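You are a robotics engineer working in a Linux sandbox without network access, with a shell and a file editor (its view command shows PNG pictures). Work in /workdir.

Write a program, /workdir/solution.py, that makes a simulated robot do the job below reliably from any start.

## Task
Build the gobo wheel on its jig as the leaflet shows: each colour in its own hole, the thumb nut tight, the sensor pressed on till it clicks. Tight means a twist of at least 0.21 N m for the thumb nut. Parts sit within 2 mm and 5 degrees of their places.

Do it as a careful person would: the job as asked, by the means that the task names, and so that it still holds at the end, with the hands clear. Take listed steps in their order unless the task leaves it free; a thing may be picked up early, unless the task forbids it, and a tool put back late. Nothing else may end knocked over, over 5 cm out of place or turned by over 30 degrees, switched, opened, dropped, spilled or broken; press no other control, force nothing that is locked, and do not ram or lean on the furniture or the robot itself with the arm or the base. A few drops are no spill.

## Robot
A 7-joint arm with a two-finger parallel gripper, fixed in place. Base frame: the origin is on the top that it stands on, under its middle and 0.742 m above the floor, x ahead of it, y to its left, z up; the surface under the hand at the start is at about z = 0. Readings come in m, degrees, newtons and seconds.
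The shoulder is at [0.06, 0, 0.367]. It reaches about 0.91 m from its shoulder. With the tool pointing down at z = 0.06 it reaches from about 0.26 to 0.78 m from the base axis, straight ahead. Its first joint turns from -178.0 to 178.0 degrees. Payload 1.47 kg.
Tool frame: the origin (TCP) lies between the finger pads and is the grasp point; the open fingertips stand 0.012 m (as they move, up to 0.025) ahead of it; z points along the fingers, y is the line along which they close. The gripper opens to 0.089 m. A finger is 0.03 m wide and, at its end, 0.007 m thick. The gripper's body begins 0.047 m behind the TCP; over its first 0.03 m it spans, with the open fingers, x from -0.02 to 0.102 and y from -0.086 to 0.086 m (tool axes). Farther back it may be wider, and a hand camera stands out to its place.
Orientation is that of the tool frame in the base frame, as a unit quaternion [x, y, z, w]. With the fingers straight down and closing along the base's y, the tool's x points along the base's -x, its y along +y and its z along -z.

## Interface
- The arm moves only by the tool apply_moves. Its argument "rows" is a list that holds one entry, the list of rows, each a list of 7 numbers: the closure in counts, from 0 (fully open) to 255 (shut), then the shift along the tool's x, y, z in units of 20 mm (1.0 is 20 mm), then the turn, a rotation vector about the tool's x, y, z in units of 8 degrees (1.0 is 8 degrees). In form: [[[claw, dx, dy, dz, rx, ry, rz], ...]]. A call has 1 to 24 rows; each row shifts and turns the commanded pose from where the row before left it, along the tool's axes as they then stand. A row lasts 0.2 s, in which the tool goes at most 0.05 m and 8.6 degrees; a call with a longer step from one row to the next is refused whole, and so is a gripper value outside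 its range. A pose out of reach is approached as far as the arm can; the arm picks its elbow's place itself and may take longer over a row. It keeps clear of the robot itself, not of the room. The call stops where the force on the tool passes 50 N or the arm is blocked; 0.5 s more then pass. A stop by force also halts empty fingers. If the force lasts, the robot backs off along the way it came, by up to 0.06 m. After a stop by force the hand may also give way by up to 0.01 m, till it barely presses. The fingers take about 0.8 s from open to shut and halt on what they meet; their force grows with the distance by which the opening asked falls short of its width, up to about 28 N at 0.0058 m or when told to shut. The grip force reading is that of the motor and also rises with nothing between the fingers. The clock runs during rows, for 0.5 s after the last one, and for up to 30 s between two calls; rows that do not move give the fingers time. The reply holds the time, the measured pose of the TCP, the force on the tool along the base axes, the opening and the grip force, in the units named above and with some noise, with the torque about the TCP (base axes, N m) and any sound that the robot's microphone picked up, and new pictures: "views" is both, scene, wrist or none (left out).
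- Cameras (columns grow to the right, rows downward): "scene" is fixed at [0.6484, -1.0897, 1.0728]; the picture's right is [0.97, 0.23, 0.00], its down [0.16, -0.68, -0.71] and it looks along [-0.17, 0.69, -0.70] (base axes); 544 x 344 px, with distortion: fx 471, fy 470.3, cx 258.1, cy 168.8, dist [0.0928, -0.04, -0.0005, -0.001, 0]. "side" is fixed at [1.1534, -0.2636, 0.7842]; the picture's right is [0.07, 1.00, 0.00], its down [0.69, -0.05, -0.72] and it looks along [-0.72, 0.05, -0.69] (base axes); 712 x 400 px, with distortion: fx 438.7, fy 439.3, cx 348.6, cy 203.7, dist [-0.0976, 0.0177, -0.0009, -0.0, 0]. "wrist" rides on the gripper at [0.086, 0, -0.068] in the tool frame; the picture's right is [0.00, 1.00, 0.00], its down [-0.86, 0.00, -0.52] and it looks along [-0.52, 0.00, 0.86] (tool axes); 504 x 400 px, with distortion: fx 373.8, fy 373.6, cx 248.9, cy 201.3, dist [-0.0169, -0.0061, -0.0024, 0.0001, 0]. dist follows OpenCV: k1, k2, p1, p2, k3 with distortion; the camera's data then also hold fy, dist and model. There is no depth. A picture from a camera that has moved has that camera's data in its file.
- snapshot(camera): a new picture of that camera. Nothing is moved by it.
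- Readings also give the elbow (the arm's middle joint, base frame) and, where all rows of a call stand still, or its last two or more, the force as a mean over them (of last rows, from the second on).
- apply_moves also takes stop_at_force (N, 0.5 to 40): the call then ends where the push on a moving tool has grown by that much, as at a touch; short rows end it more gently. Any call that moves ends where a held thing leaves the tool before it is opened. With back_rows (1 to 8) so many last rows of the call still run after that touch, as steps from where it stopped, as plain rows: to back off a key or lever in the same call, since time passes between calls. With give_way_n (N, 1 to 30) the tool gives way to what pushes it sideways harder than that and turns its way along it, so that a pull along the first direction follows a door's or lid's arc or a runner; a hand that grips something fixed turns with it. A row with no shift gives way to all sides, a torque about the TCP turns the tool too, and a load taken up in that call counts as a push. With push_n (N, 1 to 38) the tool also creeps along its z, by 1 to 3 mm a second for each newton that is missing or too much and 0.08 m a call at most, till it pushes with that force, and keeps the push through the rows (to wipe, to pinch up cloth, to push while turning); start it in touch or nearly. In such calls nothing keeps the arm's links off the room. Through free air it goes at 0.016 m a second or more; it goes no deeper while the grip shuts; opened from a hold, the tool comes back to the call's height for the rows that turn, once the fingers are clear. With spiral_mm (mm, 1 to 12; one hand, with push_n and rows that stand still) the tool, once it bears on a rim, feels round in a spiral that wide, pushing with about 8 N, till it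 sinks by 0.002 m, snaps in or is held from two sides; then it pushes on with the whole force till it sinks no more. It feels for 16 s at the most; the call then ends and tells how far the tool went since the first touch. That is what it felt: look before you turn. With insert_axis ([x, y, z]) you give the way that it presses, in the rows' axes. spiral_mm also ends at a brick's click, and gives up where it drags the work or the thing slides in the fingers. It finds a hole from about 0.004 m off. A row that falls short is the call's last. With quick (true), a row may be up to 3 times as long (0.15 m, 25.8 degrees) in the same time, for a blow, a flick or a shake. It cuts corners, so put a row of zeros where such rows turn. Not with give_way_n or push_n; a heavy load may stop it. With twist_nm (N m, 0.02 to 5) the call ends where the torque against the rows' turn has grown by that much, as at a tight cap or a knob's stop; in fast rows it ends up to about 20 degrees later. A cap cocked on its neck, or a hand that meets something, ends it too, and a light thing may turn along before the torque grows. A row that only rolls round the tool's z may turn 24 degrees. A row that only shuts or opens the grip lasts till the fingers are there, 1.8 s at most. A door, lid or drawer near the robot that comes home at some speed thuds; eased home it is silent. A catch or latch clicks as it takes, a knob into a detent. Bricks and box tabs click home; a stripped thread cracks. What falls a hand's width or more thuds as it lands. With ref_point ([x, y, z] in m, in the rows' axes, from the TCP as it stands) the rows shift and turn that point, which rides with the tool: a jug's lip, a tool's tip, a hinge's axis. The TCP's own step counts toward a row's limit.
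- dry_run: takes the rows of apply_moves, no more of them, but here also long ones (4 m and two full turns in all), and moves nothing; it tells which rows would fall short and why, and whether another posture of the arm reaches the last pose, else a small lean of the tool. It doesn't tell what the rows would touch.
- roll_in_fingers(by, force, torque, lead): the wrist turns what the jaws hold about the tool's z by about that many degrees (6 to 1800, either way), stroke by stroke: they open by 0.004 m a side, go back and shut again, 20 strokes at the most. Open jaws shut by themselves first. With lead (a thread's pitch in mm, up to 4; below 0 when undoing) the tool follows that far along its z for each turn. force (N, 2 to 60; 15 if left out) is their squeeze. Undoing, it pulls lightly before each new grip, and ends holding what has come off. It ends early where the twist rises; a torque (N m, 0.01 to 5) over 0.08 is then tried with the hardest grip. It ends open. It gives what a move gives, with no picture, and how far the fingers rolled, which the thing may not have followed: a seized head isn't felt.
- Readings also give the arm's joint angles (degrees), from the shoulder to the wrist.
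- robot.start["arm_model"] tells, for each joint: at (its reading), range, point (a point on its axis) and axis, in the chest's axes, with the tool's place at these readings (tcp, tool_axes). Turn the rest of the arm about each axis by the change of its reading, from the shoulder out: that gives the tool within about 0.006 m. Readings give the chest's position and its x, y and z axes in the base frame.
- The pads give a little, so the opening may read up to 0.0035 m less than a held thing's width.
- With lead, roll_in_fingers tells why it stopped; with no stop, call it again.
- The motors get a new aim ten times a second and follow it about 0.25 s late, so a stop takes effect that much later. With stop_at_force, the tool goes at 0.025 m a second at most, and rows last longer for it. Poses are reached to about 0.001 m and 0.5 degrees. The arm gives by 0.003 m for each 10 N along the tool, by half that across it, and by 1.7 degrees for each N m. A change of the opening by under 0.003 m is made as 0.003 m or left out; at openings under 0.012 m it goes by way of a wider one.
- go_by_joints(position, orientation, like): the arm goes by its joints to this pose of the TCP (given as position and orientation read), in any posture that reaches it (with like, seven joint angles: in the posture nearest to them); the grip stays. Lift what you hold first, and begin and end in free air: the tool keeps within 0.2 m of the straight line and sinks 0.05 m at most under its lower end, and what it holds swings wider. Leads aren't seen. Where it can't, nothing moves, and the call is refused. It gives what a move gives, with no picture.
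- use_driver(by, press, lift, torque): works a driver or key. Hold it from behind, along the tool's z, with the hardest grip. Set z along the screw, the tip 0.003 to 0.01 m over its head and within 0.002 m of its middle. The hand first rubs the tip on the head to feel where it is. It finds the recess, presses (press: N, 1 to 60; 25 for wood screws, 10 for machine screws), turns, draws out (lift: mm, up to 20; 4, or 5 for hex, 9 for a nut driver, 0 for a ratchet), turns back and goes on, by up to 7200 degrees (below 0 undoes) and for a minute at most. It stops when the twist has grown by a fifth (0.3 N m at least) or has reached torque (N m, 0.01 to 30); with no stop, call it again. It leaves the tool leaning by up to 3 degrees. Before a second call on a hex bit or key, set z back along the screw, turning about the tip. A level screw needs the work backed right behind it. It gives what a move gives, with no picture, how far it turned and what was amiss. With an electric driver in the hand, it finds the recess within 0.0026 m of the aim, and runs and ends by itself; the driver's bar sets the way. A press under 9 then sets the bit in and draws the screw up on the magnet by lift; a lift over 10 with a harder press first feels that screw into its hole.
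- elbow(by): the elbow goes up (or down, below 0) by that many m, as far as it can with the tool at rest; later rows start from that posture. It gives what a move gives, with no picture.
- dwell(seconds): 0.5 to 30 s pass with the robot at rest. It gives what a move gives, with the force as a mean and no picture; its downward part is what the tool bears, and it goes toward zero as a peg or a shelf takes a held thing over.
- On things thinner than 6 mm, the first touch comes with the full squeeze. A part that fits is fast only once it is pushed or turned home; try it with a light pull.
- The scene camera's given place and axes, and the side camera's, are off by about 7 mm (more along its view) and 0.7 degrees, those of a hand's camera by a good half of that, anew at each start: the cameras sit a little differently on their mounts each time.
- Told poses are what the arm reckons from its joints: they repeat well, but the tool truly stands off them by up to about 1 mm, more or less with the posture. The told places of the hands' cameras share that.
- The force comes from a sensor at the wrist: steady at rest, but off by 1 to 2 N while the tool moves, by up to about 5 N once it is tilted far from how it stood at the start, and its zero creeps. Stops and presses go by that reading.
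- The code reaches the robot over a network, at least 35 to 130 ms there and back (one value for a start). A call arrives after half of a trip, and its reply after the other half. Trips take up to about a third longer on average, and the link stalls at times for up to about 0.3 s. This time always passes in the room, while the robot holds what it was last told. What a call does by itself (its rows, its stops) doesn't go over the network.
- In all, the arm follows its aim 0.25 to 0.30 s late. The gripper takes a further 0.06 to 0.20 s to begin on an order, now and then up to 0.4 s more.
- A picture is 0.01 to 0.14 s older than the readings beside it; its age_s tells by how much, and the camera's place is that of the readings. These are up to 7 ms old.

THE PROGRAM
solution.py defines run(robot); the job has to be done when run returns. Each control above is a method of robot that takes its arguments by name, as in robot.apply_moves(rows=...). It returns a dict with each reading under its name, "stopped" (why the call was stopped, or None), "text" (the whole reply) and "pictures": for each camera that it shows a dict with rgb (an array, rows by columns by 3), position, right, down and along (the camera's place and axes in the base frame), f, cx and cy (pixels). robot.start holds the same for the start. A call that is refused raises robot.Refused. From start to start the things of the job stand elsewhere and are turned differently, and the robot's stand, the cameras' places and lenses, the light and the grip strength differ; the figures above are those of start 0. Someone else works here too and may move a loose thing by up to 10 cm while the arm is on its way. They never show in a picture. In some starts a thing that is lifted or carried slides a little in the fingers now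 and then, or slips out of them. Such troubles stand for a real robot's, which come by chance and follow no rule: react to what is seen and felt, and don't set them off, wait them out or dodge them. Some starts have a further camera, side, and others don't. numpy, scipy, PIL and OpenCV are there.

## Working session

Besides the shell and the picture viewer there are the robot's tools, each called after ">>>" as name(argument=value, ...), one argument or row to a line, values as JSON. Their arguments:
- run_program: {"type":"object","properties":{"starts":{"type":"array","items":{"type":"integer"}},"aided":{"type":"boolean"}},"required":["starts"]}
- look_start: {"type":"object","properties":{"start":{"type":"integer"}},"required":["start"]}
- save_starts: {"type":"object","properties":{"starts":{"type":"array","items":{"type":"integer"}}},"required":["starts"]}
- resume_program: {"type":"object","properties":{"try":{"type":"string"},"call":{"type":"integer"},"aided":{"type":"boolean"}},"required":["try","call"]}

Start 0 reads:
time_s: 0.0
position: [0.4613, 0.0381, 0.3195]
orientation: [0.001, 1.0, 0.0, 0.0]
contact_force: [0.1, 0.1, 0.1]
moment: [-0.01, 0.01, 0.0]
opening: 0.0889
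gripper_force: 0.1
joint angles: [86.4, -41.2, -67.5, 128.4, -39.2, 74.4, -142.3]
elbow: [0.0969, -0.181, 0.601]
chest position: [0.0001, -0.0002, 0.3668]
chest axes: [[1.0, -0.0003, 0.0], [0.0003, 1.0, 0.0], [0.0, 0.0, 1.0]]
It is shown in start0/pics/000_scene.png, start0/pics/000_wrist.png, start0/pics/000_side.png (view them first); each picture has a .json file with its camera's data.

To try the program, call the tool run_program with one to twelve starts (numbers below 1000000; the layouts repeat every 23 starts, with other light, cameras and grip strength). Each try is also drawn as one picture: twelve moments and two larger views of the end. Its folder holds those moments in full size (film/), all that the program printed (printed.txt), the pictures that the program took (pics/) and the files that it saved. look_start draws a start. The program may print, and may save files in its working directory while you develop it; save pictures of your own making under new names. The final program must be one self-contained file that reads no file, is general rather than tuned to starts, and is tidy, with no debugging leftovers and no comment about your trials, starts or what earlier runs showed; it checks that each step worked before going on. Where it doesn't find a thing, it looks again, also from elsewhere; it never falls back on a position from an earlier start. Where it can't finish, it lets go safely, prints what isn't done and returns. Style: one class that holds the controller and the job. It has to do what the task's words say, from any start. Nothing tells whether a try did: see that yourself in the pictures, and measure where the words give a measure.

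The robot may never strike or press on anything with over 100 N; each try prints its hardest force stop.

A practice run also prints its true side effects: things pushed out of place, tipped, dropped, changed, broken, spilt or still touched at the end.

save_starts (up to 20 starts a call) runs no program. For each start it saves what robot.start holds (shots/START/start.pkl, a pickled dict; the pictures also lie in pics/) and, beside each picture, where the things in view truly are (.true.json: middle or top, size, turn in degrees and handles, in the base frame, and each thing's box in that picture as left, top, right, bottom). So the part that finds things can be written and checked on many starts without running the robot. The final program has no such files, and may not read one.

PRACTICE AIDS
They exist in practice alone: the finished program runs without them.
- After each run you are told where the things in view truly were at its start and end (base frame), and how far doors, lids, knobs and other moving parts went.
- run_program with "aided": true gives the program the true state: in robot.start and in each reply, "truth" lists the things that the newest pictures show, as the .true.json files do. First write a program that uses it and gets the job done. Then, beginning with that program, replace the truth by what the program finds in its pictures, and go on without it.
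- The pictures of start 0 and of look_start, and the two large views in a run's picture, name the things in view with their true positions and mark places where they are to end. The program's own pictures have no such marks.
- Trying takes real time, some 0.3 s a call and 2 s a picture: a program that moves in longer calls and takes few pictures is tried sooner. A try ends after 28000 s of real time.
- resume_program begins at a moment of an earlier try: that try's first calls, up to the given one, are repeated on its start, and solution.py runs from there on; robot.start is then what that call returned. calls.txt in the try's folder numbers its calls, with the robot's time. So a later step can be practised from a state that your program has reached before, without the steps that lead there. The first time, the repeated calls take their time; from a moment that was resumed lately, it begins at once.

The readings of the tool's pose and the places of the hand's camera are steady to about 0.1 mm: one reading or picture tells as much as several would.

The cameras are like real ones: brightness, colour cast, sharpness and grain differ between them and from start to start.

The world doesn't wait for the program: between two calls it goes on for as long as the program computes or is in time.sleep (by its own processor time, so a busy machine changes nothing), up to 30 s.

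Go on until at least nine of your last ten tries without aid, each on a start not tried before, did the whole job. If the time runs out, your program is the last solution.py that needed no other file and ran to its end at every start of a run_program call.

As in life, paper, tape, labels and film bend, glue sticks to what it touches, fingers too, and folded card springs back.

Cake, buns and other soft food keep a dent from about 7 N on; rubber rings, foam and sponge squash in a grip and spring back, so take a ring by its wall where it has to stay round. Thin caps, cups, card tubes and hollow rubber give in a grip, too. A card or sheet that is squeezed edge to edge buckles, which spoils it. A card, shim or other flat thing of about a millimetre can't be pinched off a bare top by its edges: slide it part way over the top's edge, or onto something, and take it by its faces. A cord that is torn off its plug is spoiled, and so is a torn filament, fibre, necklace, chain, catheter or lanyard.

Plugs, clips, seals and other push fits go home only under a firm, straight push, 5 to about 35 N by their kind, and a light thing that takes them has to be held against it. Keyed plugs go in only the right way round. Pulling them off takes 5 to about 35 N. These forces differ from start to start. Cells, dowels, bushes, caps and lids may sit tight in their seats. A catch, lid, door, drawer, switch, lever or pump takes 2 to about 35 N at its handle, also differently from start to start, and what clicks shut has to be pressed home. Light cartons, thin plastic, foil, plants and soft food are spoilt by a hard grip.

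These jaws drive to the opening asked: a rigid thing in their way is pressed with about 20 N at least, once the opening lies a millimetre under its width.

```bash
cd /workdir; ls -laR . | head -50; for f in start0/pics/*.json; do echo $f; cat $f; echo; done; nproc; python3 -c "import cv2, scipy, numpy, sys; print(cv2.__version__, scipy.__version__, numpy.__version__, sys.version)"
```

```text
.:
total 16
drwxr-xr-x  4 agent agent 4096 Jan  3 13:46 .
drwxr-xr-x 22 root  root  4096 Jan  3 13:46 ..
drwxr-xr-x  2 agent agent 4096 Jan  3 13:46 pics
drwxr-xr-x  3 agent agent 4096 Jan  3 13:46 start0

./pics:
total 8
drwxr-xr-x 2 agent agent 4096 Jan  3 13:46 .
drwxr-xr-x 4 agent agent 4096 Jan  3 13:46 ..

./start0:
total 12
drwxr-xr-x 3 agent agent 4096 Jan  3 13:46 .
drwxr-xr-x 4 agent agent 4096 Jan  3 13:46 ..
drwxr-xr-x 2 agent agent 4096 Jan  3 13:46 pics

./start0/pics:
total 984
drwxr-xr-x 2 agent agent   4096 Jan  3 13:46 .
drwxr-xr-x 3 agent agent   4096 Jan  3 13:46 ..
-rw-r--r-- 1 agent agent    274 Jan  1  1970 000_scene.json
-rw-r--r-- 1 agent agent 290085 Jan  1  1970 000_scene.png
-rw-r--r-- 1 agent agent    275 Jan  1  1970 000_side.json
-rw-r--r-- 1 agent agent 396942 Jan  1  1970 000_side.png
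-rw-r--r-- 1 agent agent    275 Jan  1  1970 000_wrist.json
-rw-r--r-- 1 agent agent 295698 Jan  1  1970 000_wrist.png
start0/pics/000_scene.json
{"position": [0.6484, -1.0897, 1.0728], "right": [0.9727, 0.2321, 0.0], "down": [0.1632, -0.6841, -0.7109], "along": [-0.165, 0.6915, -0.7033], "f": 471.0, "cx": 258.1, "cy": 168.8, "fy": 470.3, "dist": [0.0928, -0.04, -0.0005, -0.001, 0], "model": "radial", "age_s": 0.073}
start0/pics/000_side.json
{"position": [1.1534, -0.2636, 0.7842], "right": [0.0703, 0.9975, 0.0], "down": [0.6874, -0.0484, -0.7246], "along": [-0.7228, 0.0509, -0.6891], "f": 438.7, "cx": 348.6, "cy": 203.7, "fy": 439.3, "dist": [-0.0976, 0.0177, -0.0009, -0.0, 0], "model": "radial", "age_s": 0.057}
start0/pics/000_wrist.json
{"position": [0.3743, 0.0395, 0.3881], "right": [0.001, 1.0, -0.0018], "down": [0.8562, 0.0001, 0.5168], "along": [0.5168, -0.0022, -0.8562], "f": 373.8, "cx": 248.9, "cy": 201.3, "fy": 373.6, "dist": [-0.0169, -0.0061, -0.0024, 0.0001, 0], "model": "radial", "age_s": 0.042}
2
4.12.0 1.16.1 2.3.5 3.13.15 (main, Aug  5 2026, 12:25:43) [GCC 15.3.0]
```

View /workdir/start0/pics/000_scene.png

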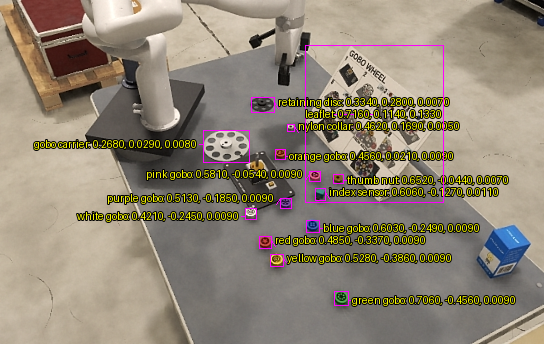

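View /workdir/start0/pics/000_wrist.png

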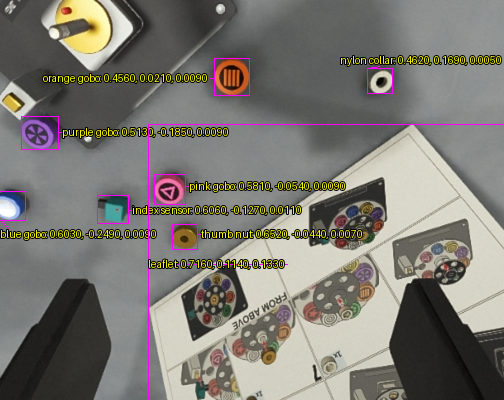

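View /workdir/start0/pics/000_side.png

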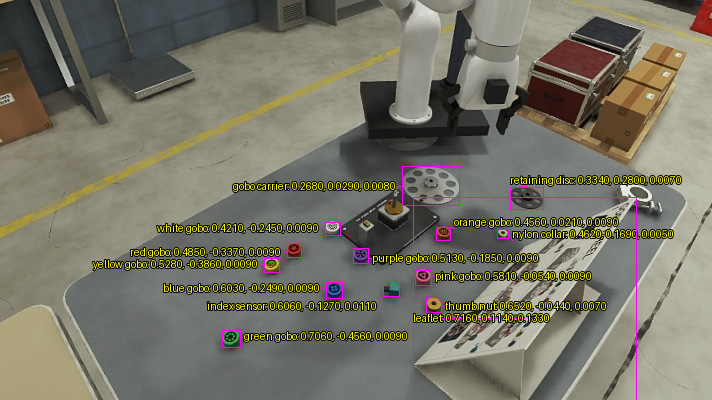

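>>> save_starts(
  starts=[0,1,2,3,4,5,6,7,8,9,10,11],
)

```text
shots/0: start.pkl, pics/000_scene.true.json, pics/000_wrist.true.json, pics/000_side.true.json
shots/1: start.pkl, pics/000_scene.true.json, pics/000_wrist.true.json, pics/000_side.true.json
shots/2: start.pkl, pics/000_scene.true.json, pics/000_wrist.true.json, pics/000_side.true.json
shots/3: start.pkl, pics/000_scene.true.json, pics/000_wrist.true.json, pics/000_side.true.json
shots/4: start.pkl, pics/000_scene.true.json, pics/000_wrist.true.json, pics/000_side.true.json
shots/5: start.pkl, pics/000_scene.true.json, pics/000_wrist.true.json, pics/000_side.true.json
shots/6: start.pkl, pics/000_scene.true.json, pics/000_wrist.true.json, pics/000_side.true.json
shots/7: start.pkl, pics/000_scene.true.json, pics/000_wrist.true.json, pics/000_side.true.json
shots/8: start.pkl, pics/000_scene.true.json, pics/000_wrist.true.json, pics/000_side.true.json
shots/9: start.pkl, pics/000_scene.true.json, pics/000_wrist.true.json, pics/000_side.true.json
shots/10: start.pkl, pics/000_scene.true.json, pics/000_wrist.true.json, pics/000_side.true.json
shots/11: start.pkl, pics/000_scene.true.json, pics/000_wrist.true.json, pics/000_side.true.json
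```

```bash
cd /workdir; ls -R shots | head -40; cat shots/0/pics/000_scene.true.json; echo; cat shots/0/pics/000_wrist.true.json; python3 -c "
import pickle
d=pickle.load(open('shots/0/start.pkl','rb'))
for k,v in d.items():
    if k=='pictures':
        for c,p in v.items(): print(c,{a:(b.shape if a=='rgb' else b) for a,b in p.items()})
    else: print(k,v)
"
```

```text
shots:
0
1
10
11
2
3
4
5
6
7
8
9

shots/0:
pics
start.pkl

shots/0/pics:
000_scene.json
000_scene.png
000_scene.true.json
000_side.json
000_side.png
000_side.true.json
000_wrist.json
000_wrist.png
000_wrist.true.json

shots/1:
pics
start.pkl

shots/1/pics:
000_scene.json
000_scene.png
000_scene.true.json
000_side.json
000_side.png
000_side.true.json
{"time_s": 0.0, "things": [{"name": "gobo carrier", "centre": [0.268, 0.029, 0.008], "size": [0.155, 0.155, 0.016], "yaw": -31.0, "tilt": 0, "foot_top_z": [0.0, 0.016], "box": [203, 130, 249, 162]}, {"name": "red gobo", "centre": [0.485, -0.337, 0.009], "size": [0.032, 0.032, 0.018], "yaw": -42.0, "tilt": 0, "foot_top_z": [0.0, 0.018], "box": [259, 236, 271, 248]}, {"name": "white gobo", "centre": [0.421, -0.245, 0.009], "size": [0.032, 0.032, 0.018], "yaw": 4.0, "tilt": 0, "foot_top_z": [0.0, 0.018], "box": [245, 208, 256, 219]}, {"name": "green gobo", "centre": [0.706, -0.456, 0.009], "size": [0.032, 0.032, 0.018], "yaw": 45.0, "tilt": 0, "foot_top_z": [0.0, 0.018], "box": [334, 291, 348, 305]}, {"name": "orange gobo", "centre": [0.456, 0.021, 0.009], "size": [0.032, 0.032, 0.018], "yaw": 86.0, "tilt": 0, "foot_top_z": [0.0, 0.018], "box": [275, 149, 285, 159]}, {"name": "purple gobo", "centre": [0.513, -0.185, 0.009], "size": [0.032, 0.032, 0.018], "yaw": 138.0, "tilt": 0, "foot_top_z": [0.0, 0.018], "box": [280, 198, 291, 208]}, {"name": "yellow gobo",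 "centre": [0.528, -0.386, 0.009], "size": [0.032, 0.032, 0.018], "yaw": 161.0, "tilt": 0, "foot_top_z": [0.0, 0.018], "box": [270, 254, 283, 266]}, {"name": "blue gobo", "centre": [0.603, -0.249, 0.009], "size": [0.032, 0.032, 0.018], "yaw": 101.0, "tilt": 0, "foot_top_z": [0.0, 0.018], "box": [306, 220, 319, 232]}, {"name": "pink gobo", "centre": [0.581, -0.054, 0.009], "size": [0.032, 0.032, 0.018], "yaw": 133.0, "tilt": 0, "foot_top_z": [0.0, 0.018], "box": [309, 171, 320, 181]}, {"name": "retaining disc", "centre": [0.334, 0.28, 0.007], "size": [0.086, 0.086, 0.013], "yaw": -65.0, "tilt": 0, "foot_top_z": [0.0, 0.013], "box": [251, 97, 274, 112]}, {"name": "nylon collar", "centre": [0.462, 0.169, 0.005], "size": [0.021, 0.021, 0.01], "yaw": 64.0, "tilt": 0, "foot_top_z": [0.0, 0.01], "box": [287, 124, 294, 131]}, {"name": "thumb nut", "centre": [0.652, -0.044, 0.007], "size": [0.029, 0.029, 0.013], "yaw": 11.0, "tilt": 0, "foot_top_z": [0.0, 0.013], "box": [333, 174, 343, 183]}, {"name": "index sensor", "centre": [0.606, -0.127, 0.011], "size": [0.032, 0.024, 0.022], "yaw": 77.0, "tilt": 0, "foot_top_z": [0.0, 0.022], "box": [315, 188, 325, 200]}, {"name": "leaflet", "centre": [0.716, 0.114, 0.133], "size": [0.42, 0.193, 0.265], "yaw": -49.0, "tilt": 0, "foot_top_z": [0.0, 0.265], "box": [305, 45, 443, 202]}]}
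{"time_s": 0.0, "things": [{"name": "gobo carrier", "centre": [0.268, 0.029, 0.008], "size": [0.155, 0.155, 0.016], "yaw": -31.0, "tilt": 0, "foot_top_z": [0.0, 0.016]}, {"name": "red gobo", "centre": [0.485, -0.337, 0.009], "size": [0.032, 0.032, 0.018], "yaw": -42.0, "tilt": 0, "foot_top_z": [0.0, 0.018]}, {"name": "white gobo", "centre": [0.421, -0.245, 0.009], "size": [0.032, 0.032, 0.018], "yaw": 4.0, "tilt": 0, "foot_top_z": [0.0, 0.018]}, {"name": "green gobo", "centre": [0.706, -0.456, 0.009], "size": [0.032, 0.032, 0.018], "yaw": 45.0, "tilt": 0, "foot_top_z": [0.0, 0.018]}, {"name": "orange gobo", "centre": [0.456, 0.021, 0.009], "size": [0.032, 0.032, 0.018], "yaw": 86.0, "tilt": 0, "foot_top_z": [0.0, 0.018], "box": [214, 58, 249, 95]}, {"name": "purple gobo", "centre": [0.513, -0.185, 0.009], "size": [0.032, 0.032, 0.018], "yaw": 138.0, "tilt": 0, "foot_top_z": [0.0, 0.018], "box": [21, 116, 58, 149]}, {"name": "yellow gobo", "centre": [0.528, -0.386, 0.009], "size": [0.032, 0.032, 0.018], "yaw": 161.0, "tilt": 0, "foot_top_z": [0.0, 0.018]}, {"name": "blue gobo", "centre": [0.603, -0.249, 0.009], "size": [0.032, 0.032, 0.018], "yaw": 101.0, "tilt": 0, "foot_top_z": [0.0, 0.018], "box": [-9, 191, 25, 220]}, {"name": "pink gobo", "centre": [0.581, -0.054, 0.009], "size": [0.032, 0.032, 0.018], "yaw": 133.0, "tilt": 0, "foot_top_z": [0.0, 0.018], "box": [154, 174, 185, 204]}, {"name": "retaining disc", "centre": [0.334, 0.28, 0.007], "size": [0.086, 0.086, 0.013], "yaw": -65.0, "tilt": 0, "foot_top_z": [0.0, 0.013]}, {"name": "nylon collar", "centre": [0.462, 0.169, 0.005], "size": [0.021, 0.021, 0.01], "yaw": 64.0, "tilt": 0, "foot_top_z": [0.0, 0.01], "box": [367, 68, 392, 93]}, {"name": "thumb nut", "centre": [0.652, -0.044, 0.007], "size": [0.029, 0.029, 0.013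], "yaw": 11.0, "tilt": 0, "foot_top_z": [0.0, 0.013], "box": [172, 224, 197, 249]}, {"name": "index sensor", "centre": [0.606, -0.127, 0.011], "size": [0.032, 0.024, 0.022], "yaw": 77.0, "tilt": 0, "foot_top_z": [0.0, 0.022], "box": [97, 195, 128, 223]}, {"name": "leaflet", "centre": [0.716, 0.114, 0.133], "size": [0.42, 0.193, 0.265], "yaw": -49.0, "tilt": 0, "foot_top_z": [0.0, 0.265], "box": [148, 124, 509, 405]}]}stopped None
text time_s: 0.0
position: [0.4613, 0.0381, 0.3195]
orientation: [0.001, 1.0, 0.0, 0.0]
contact_force: [0.1, 0.1, 0.1]
moment: [-0.01, 0.01, 0.0]
opening: 0.0889
gripper_force: 0.1
joint angles: [86.4, -41.2, -67.5, 128.4, -39.2, 74.4, -142.3]
elbow: [0.0969, -0.181, 0.601]
chest position: [0.0001, -0.0002, 0.3668]
chest axes: [[1.0, -0.0003, 0.0], [0.0003, 1.0, 0.0], [0.0, 0.0, 1.0]]
time_s 0.0
position [0.4613, 0.0381, 0.3195]
orientation [0.001, 1.0, 0.0, 0.0]
contact_force [0.1, 0.1, 0.1]
moment [-0.01, 0.01, 0.0]
opening 0.0889
gripper_force 0.1
joint angles [86.4, -41.2, -67.5, 128.4, -39.2, 74.4, -142.3]
elbow [0.0969, -0.181, 0.601]
chest position [0.0001, -0.0002, 0.3668]
chest axes [[1.0, -0.0003, 0.0], [0.0003, 1.0, 0.0], [0.0, 0.0, 1.0]]
scene {'position': array([ 0.6484, -1.0897,  1.0728]), 'right': array([0.9727, 0.2321, 0.    ]), 'down': array([ 0.1632, -0.6841, -0.7109]), 'along': array([-0.165 ,  0.6915, -0.7033]), 'f': 471.0, 'cx': 258.1, 'cy': 168.8, 'fy': 470.3, 'dist': array([ 0.0928, -0.04  , -0.0005, -0.001 ,  0.    ]), 'model': 'radial', 'age_s': 0.073, 'rgb': (344, 544, 3)}
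wrist {'position': array([0.3743, 0.0395, 0.3881]), 'right': array([ 0.001 ,  1.    , -0.0018]), 'down': array([8.562e-01, 1.000e-04, 5.168e-01]), 'along': array([ 0.5168, -0.0022, -0.8562]), 'f': 373.8, 'cx': 248.9, 'cy': 201.3, 'fy': 373.6, 'dist': array([-0.0169, -0.0061, -0.0024,  0.0001,  0.    ]), 'model': 'radial', 'age_s': 0.042, 'rgb': (400, 504, 3)}
side {'position': array([ 1.1534, -0.2636,  0.7842]), 'right': array([0.0703, 0.9975, 0.    ]), 'down': array([ 0.6874, -0.0484, -0.7246]), 'along': array([-0.7228,  0.0509, -0.6891]), 'f': 438.7, 'cx': 348.6, 'cy': 203.7, 'fy': 439.3, 'dist': array([-0.0976,  0.0177, -0.0009, -0.    ,  0.    ]), 'model': 'radial', 'age_s': 0.057, 'rgb': (400, 712, 3)}
arm_model {'at': [86.38, -41.19, -67.48, 128.38, -39.17, 74.4, -142.28], 'range': [[-175.0, 175.0], [-116.0, 118.0], [-175.0, 175.0], [-3.0, 181.0], [-175.0, 175.0], [-95.0, 178.0], [-175.0, 175.0]], 'point': [[0.06, 0.0, 0.0], [0.06, 0.0, 0.0], [0.0478, -0.1926, 0.2205], [0.0972, -0.1805, 0.2338], [0.4011, -0.0081, 0.1993], [0.4011, -0.0081, 0.1993], [0.4613, 0.0383, 0.1023]], 'axis': [[0.0, 0.0, 1.0], [-0.998, 0.0631, 0.0], [-0.0416, -0.6572, 0.7526], [-0.3384, 0.718, 0.6083], [0.7628, 0.5878, -0.2695], [-0.6104, 0.7921, -0.0001], [-0.0005, -0.0004, -1.0]], 'slides': [False, False, False, False, False, False, False], 'tcp': [0.4612, 0.0382, -0.0475], 'tool_axes': [[-1.0, 0.0018, 0.0005], [0.0018, 1.0, -0.0004], [-0.0005, -0.0004, -1.0]]}
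```

```bash
cd /workdir; cat > mont.py <<'E'
import sys, cv2, numpy as np
def mont(files, out, cols=3, scale=1.0):
    ims=[cv2.imread(f) if isinstance(f,str) else f for f in files]
    ims=[cv2.resize(i,None,fx=scale,fy=scale,interpolation=cv2.INTER_CUBIC) for i in ims if i is not None]
    h=max(i.shape[0] for i in ims); w=max(i.shape[1] for i in ims)
    rows=(len(ims)+cols-1)//cols
    M=np.zeros((rows*h,cols*w,3),np.uint8)
    for k,i in enumerate(ims):
        r,c=divmod(k,cols); M[r*h:r*h+i.shape[0],c*w:c*w+i.shape[1]]=i
    cv2.imwrite(out,M)
if __name__=='__main__':
    mont(sys.argv[4:],sys.argv[1],int(sys.argv[2]),float(sys.argv[3]))
E
mkdir -p v; python3 mont.py v/scenes.png 3 1 $(for i in 0 1 2 3 4 5 6 7 8 9 10 11; do echo shots/$i/pics/000_scene.png; done); python3 mont.py v/wrists.png 4 1 $(for i in 0 1 2 3 4 5 6 7 8 9 10 11; do echo shots/$i/pics/000_wrist.png; done)
```

```text
(no output)
```

View /workdir/v/scenes.png

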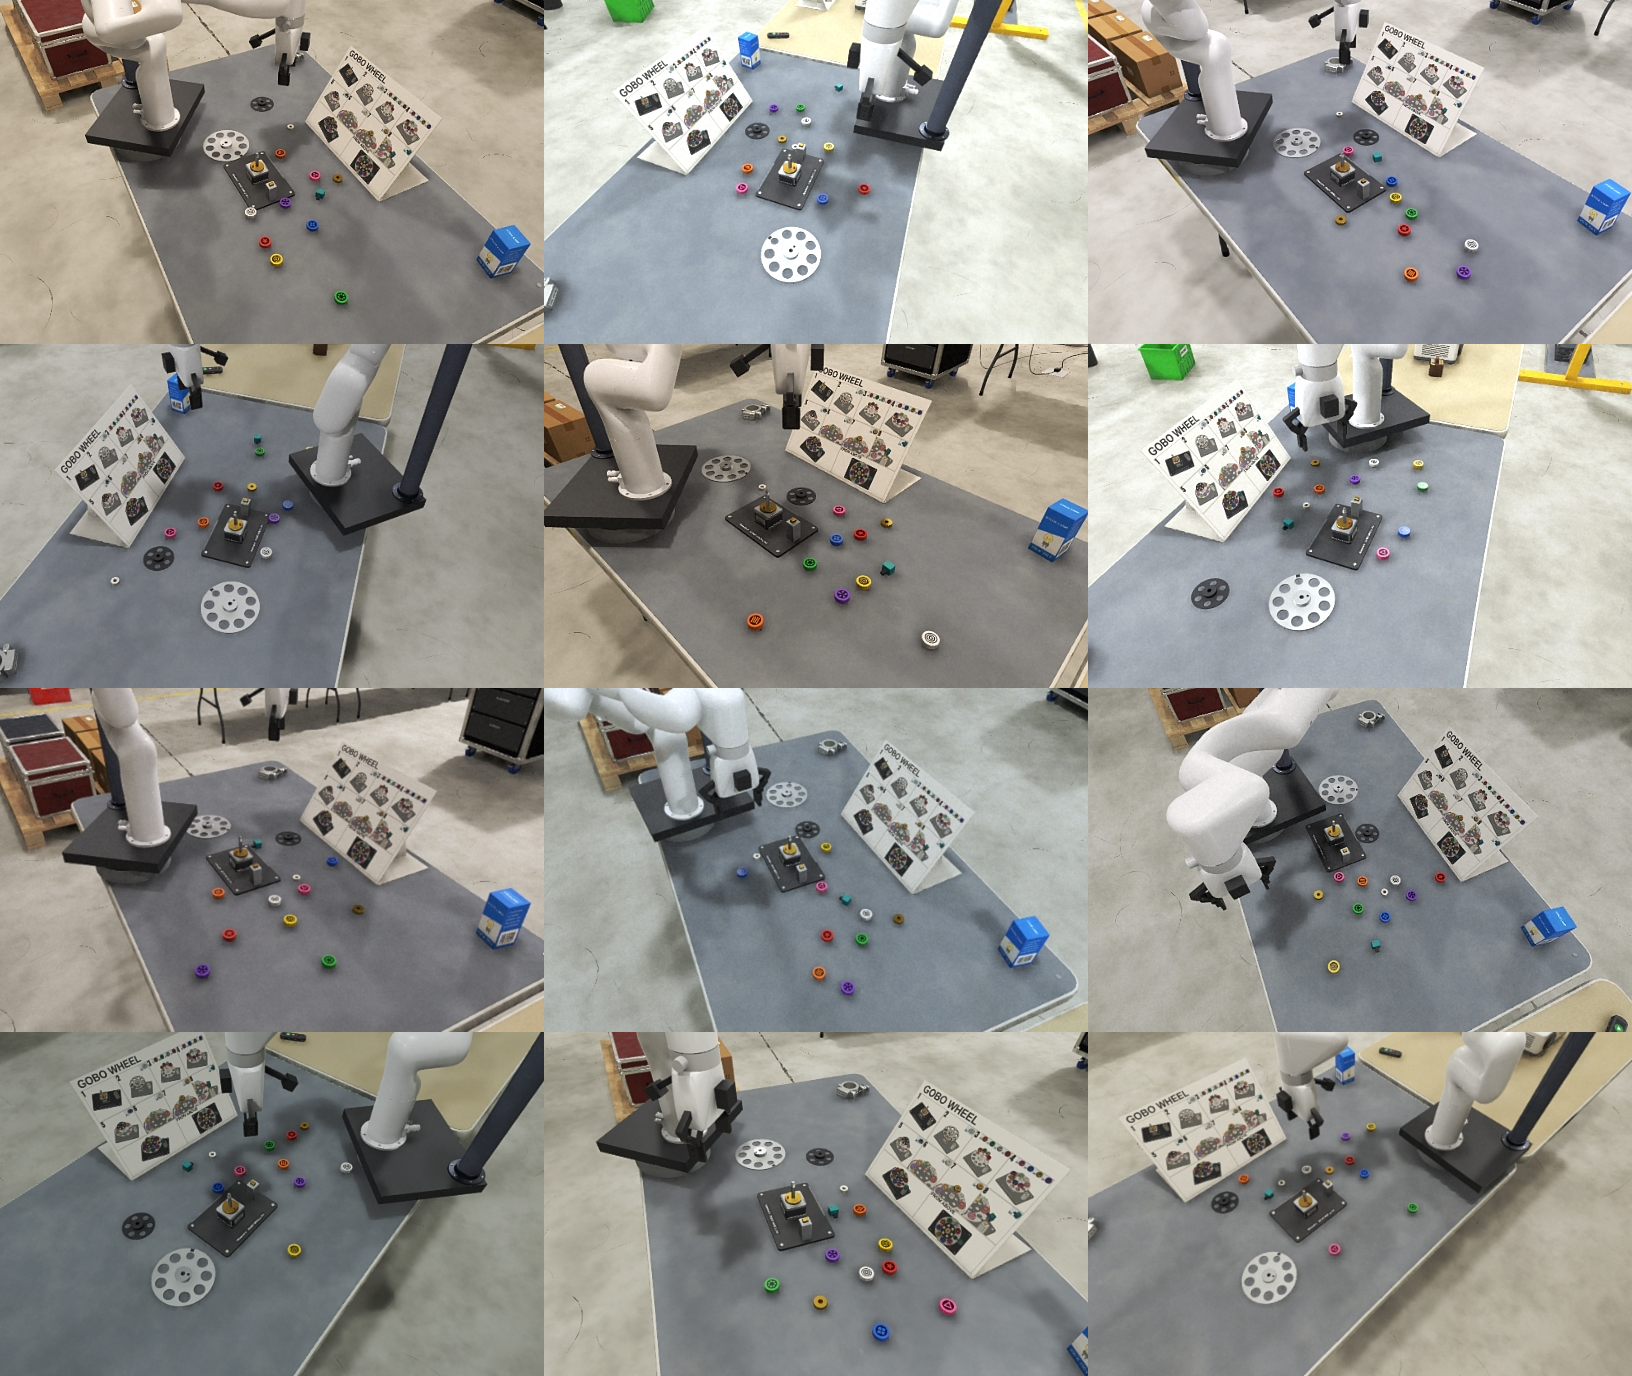

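View /workdir/v/wrists.png

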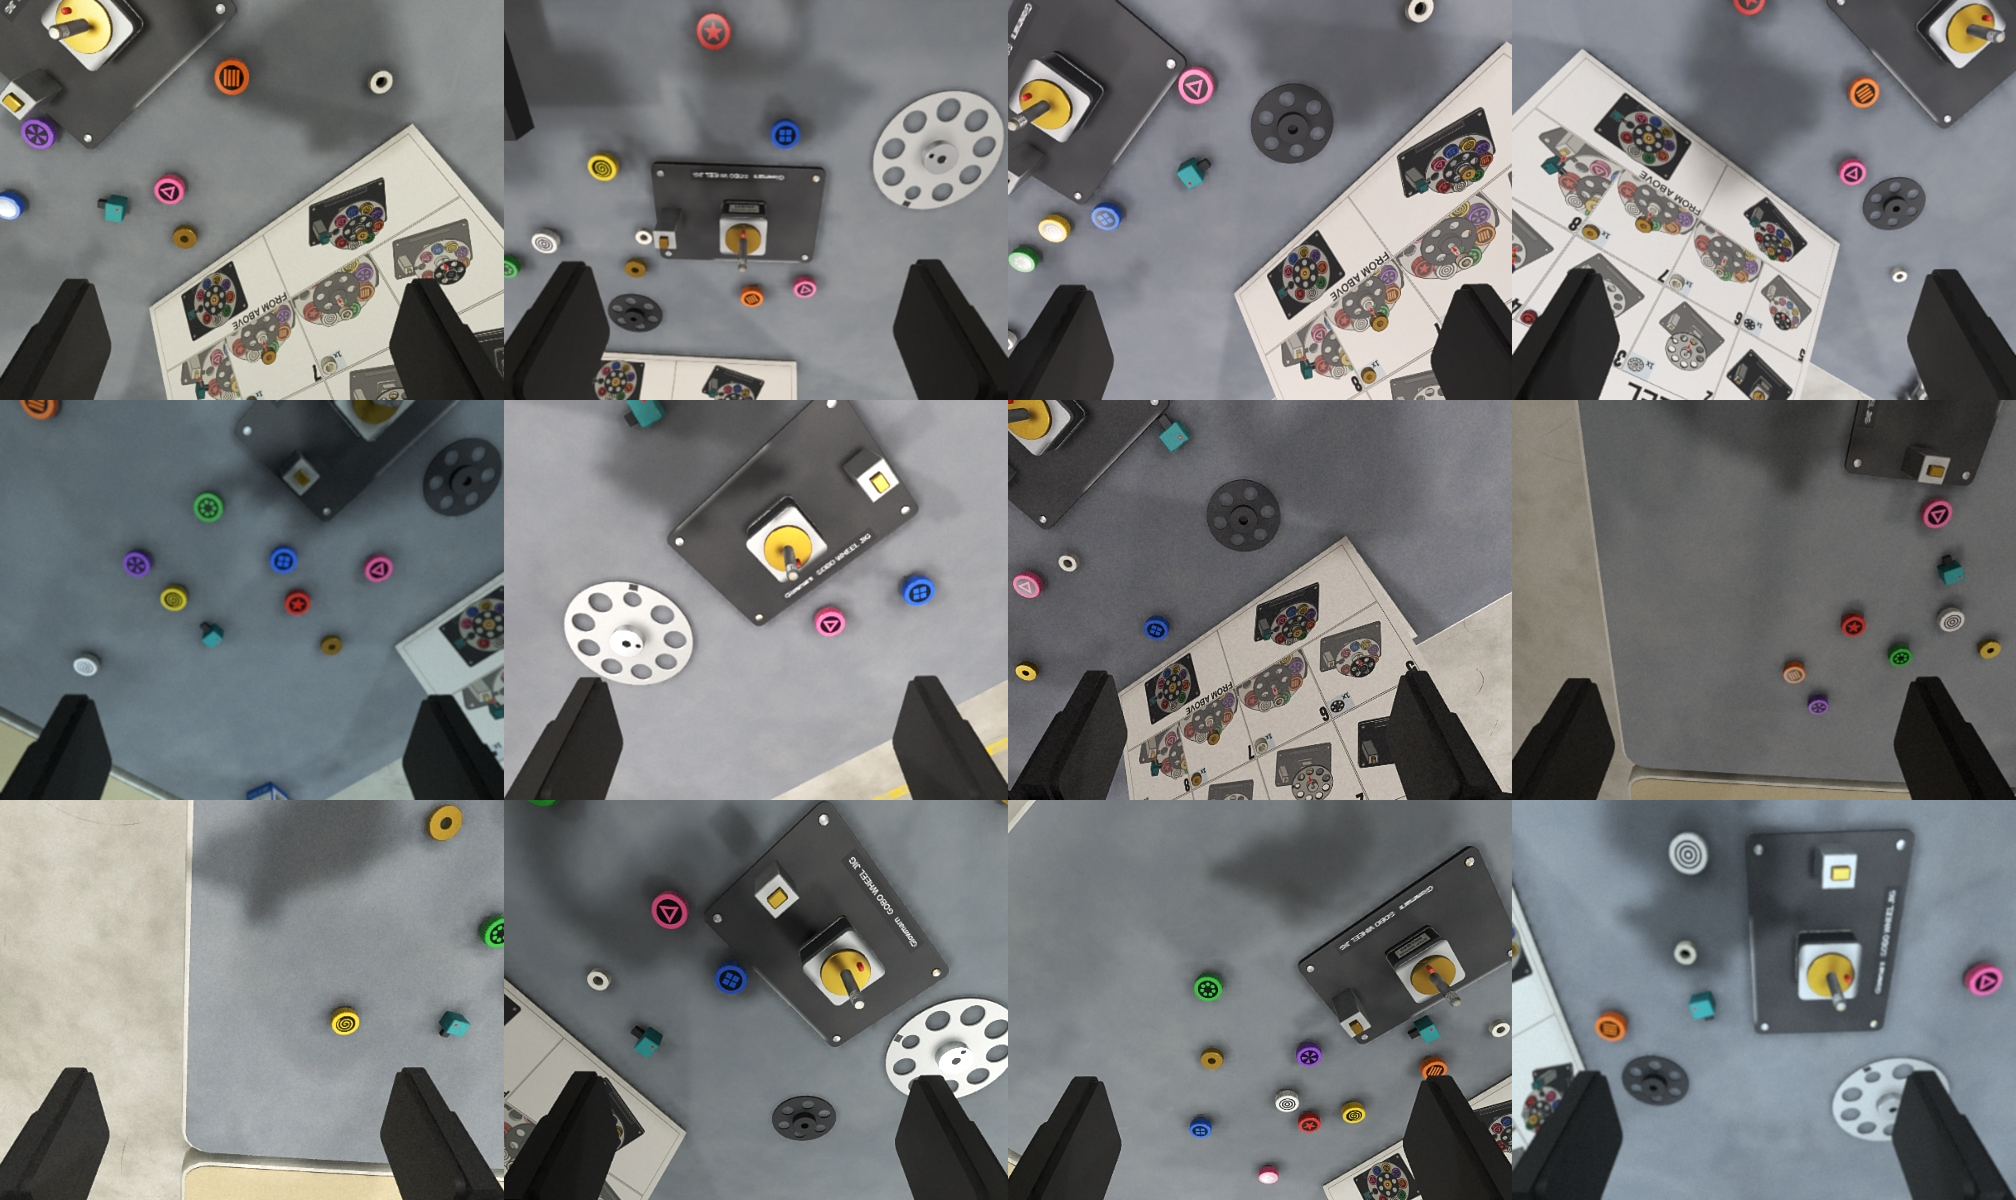

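>>> save_starts(
  starts=[12,13,14,15,16,17,18,19,20,21,22,23,24,25,46,47],
)

```text
shots/12: start.pkl, pics/000_scene.true.json, pics/000_wrist.true.json, pics/000_side.true.json
shots/13: start.pkl, pics/000_scene.true.json, pics/000_wrist.true.json, pics/000_side.true.json
shots/14: start.pkl, pics/000_scene.true.json, pics/000_wrist.true.json, pics/000_side.true.json
shots/15: start.pkl, pics/000_scene.true.json, pics/000_wrist.true.json, pics/000_side.true.json
shots/16: start.pkl, pics/000_scene.true.json, pics/000_wrist.true.json, pics/000_side.true.json
shots/17: start.pkl, pics/000_scene.true.json, pics/000_wrist.true.json, pics/000_side.true.json
shots/18: start.pkl, pics/000_scene.true.json, pics/000_wrist.true.json, pics/000_side.true.json
shots/19: start.pkl, pics/000_scene.true.json, pics/000_wrist.true.json, pics/000_side.true.json
shots/20: start.pkl, pics/000_scene.true.json, pics/000_wrist.true.json, pics/000_side.true.json
shots/21: start.pkl, pics/000_scene.true.json, pics/000_wrist.true.json, pics/000_side.true.json
shots/22: start.pkl, pics/000_scene.true.json, pics/000_wrist.true.json, pics/000_side.true.json
shots/23: start.pkl, pics/000_scene.true.json, pics/000_wrist.true.json, pics/000_side.true.json
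shots/24: start.pkl, pics/000_scene.true.json, pics/000_wrist.true.json, pics/000_side.true.json
shots/25: start.pkl, pics/000_scene.true.json, pics/000_wrist.true.json, pics/000_side.true.json
shots/46: start.pkl, pics/000_scene.true.json, pics/000_wrist.true.json, pics/000_side.true.json
shots/47: start.pkl, pics/000_scene.true.json, pics/000_wrist.true.json, pics/000_side.true.json
```

```bash
cd /workdir; python3 mont.py v/scenes.png 4 1 $(for i in 12 13 14 15 16 17 18 19 20 21 22 23 24 25 46 47; do echo shots/$i/pics/000_scene.png; done); python3 - <<'E'
import json,pickle,numpy as np
from scipy.spatial.transform import Rotation as R
for s in list(range(26))+[46,47]:
    d=pickle.load(open(f'shots/{s}/start.pkl','rb'))
    T=json.load(open(f'shots/{s}/pics/000_scene.true.json'))['things']
    t={x['name']:x for x in T}
    M=R.from_quat(d['orientation']).as_matrix()
    print(s,list(d['pictures']),d['position'],np.round(M[:,0],2),np.round(M[:,2],2),'leaf',t['leaflet']['centre'],t['leaflet']['yaw'],t['leaflet']['size'],'carr',t['gobo carrier']['centre'],t['gobo carrier']['size'],len(T))
E
```

```text
0 ['scene', 'wrist', 'side'] [0.4613, 0.0381, 0.3195] [-1.  0.  0.] [ 0.  0. -1.] leaf [0.716, 0.114, 0.133] -49.0 [0.42, 0.193, 0.265] carr [0.268, 0.029, 0.008] [0.155, 0.155, 0.016] 14Traceback (most recent call last):
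  File "<stdin>", line 8, in <module>
KeyError: 'leaflet'
```

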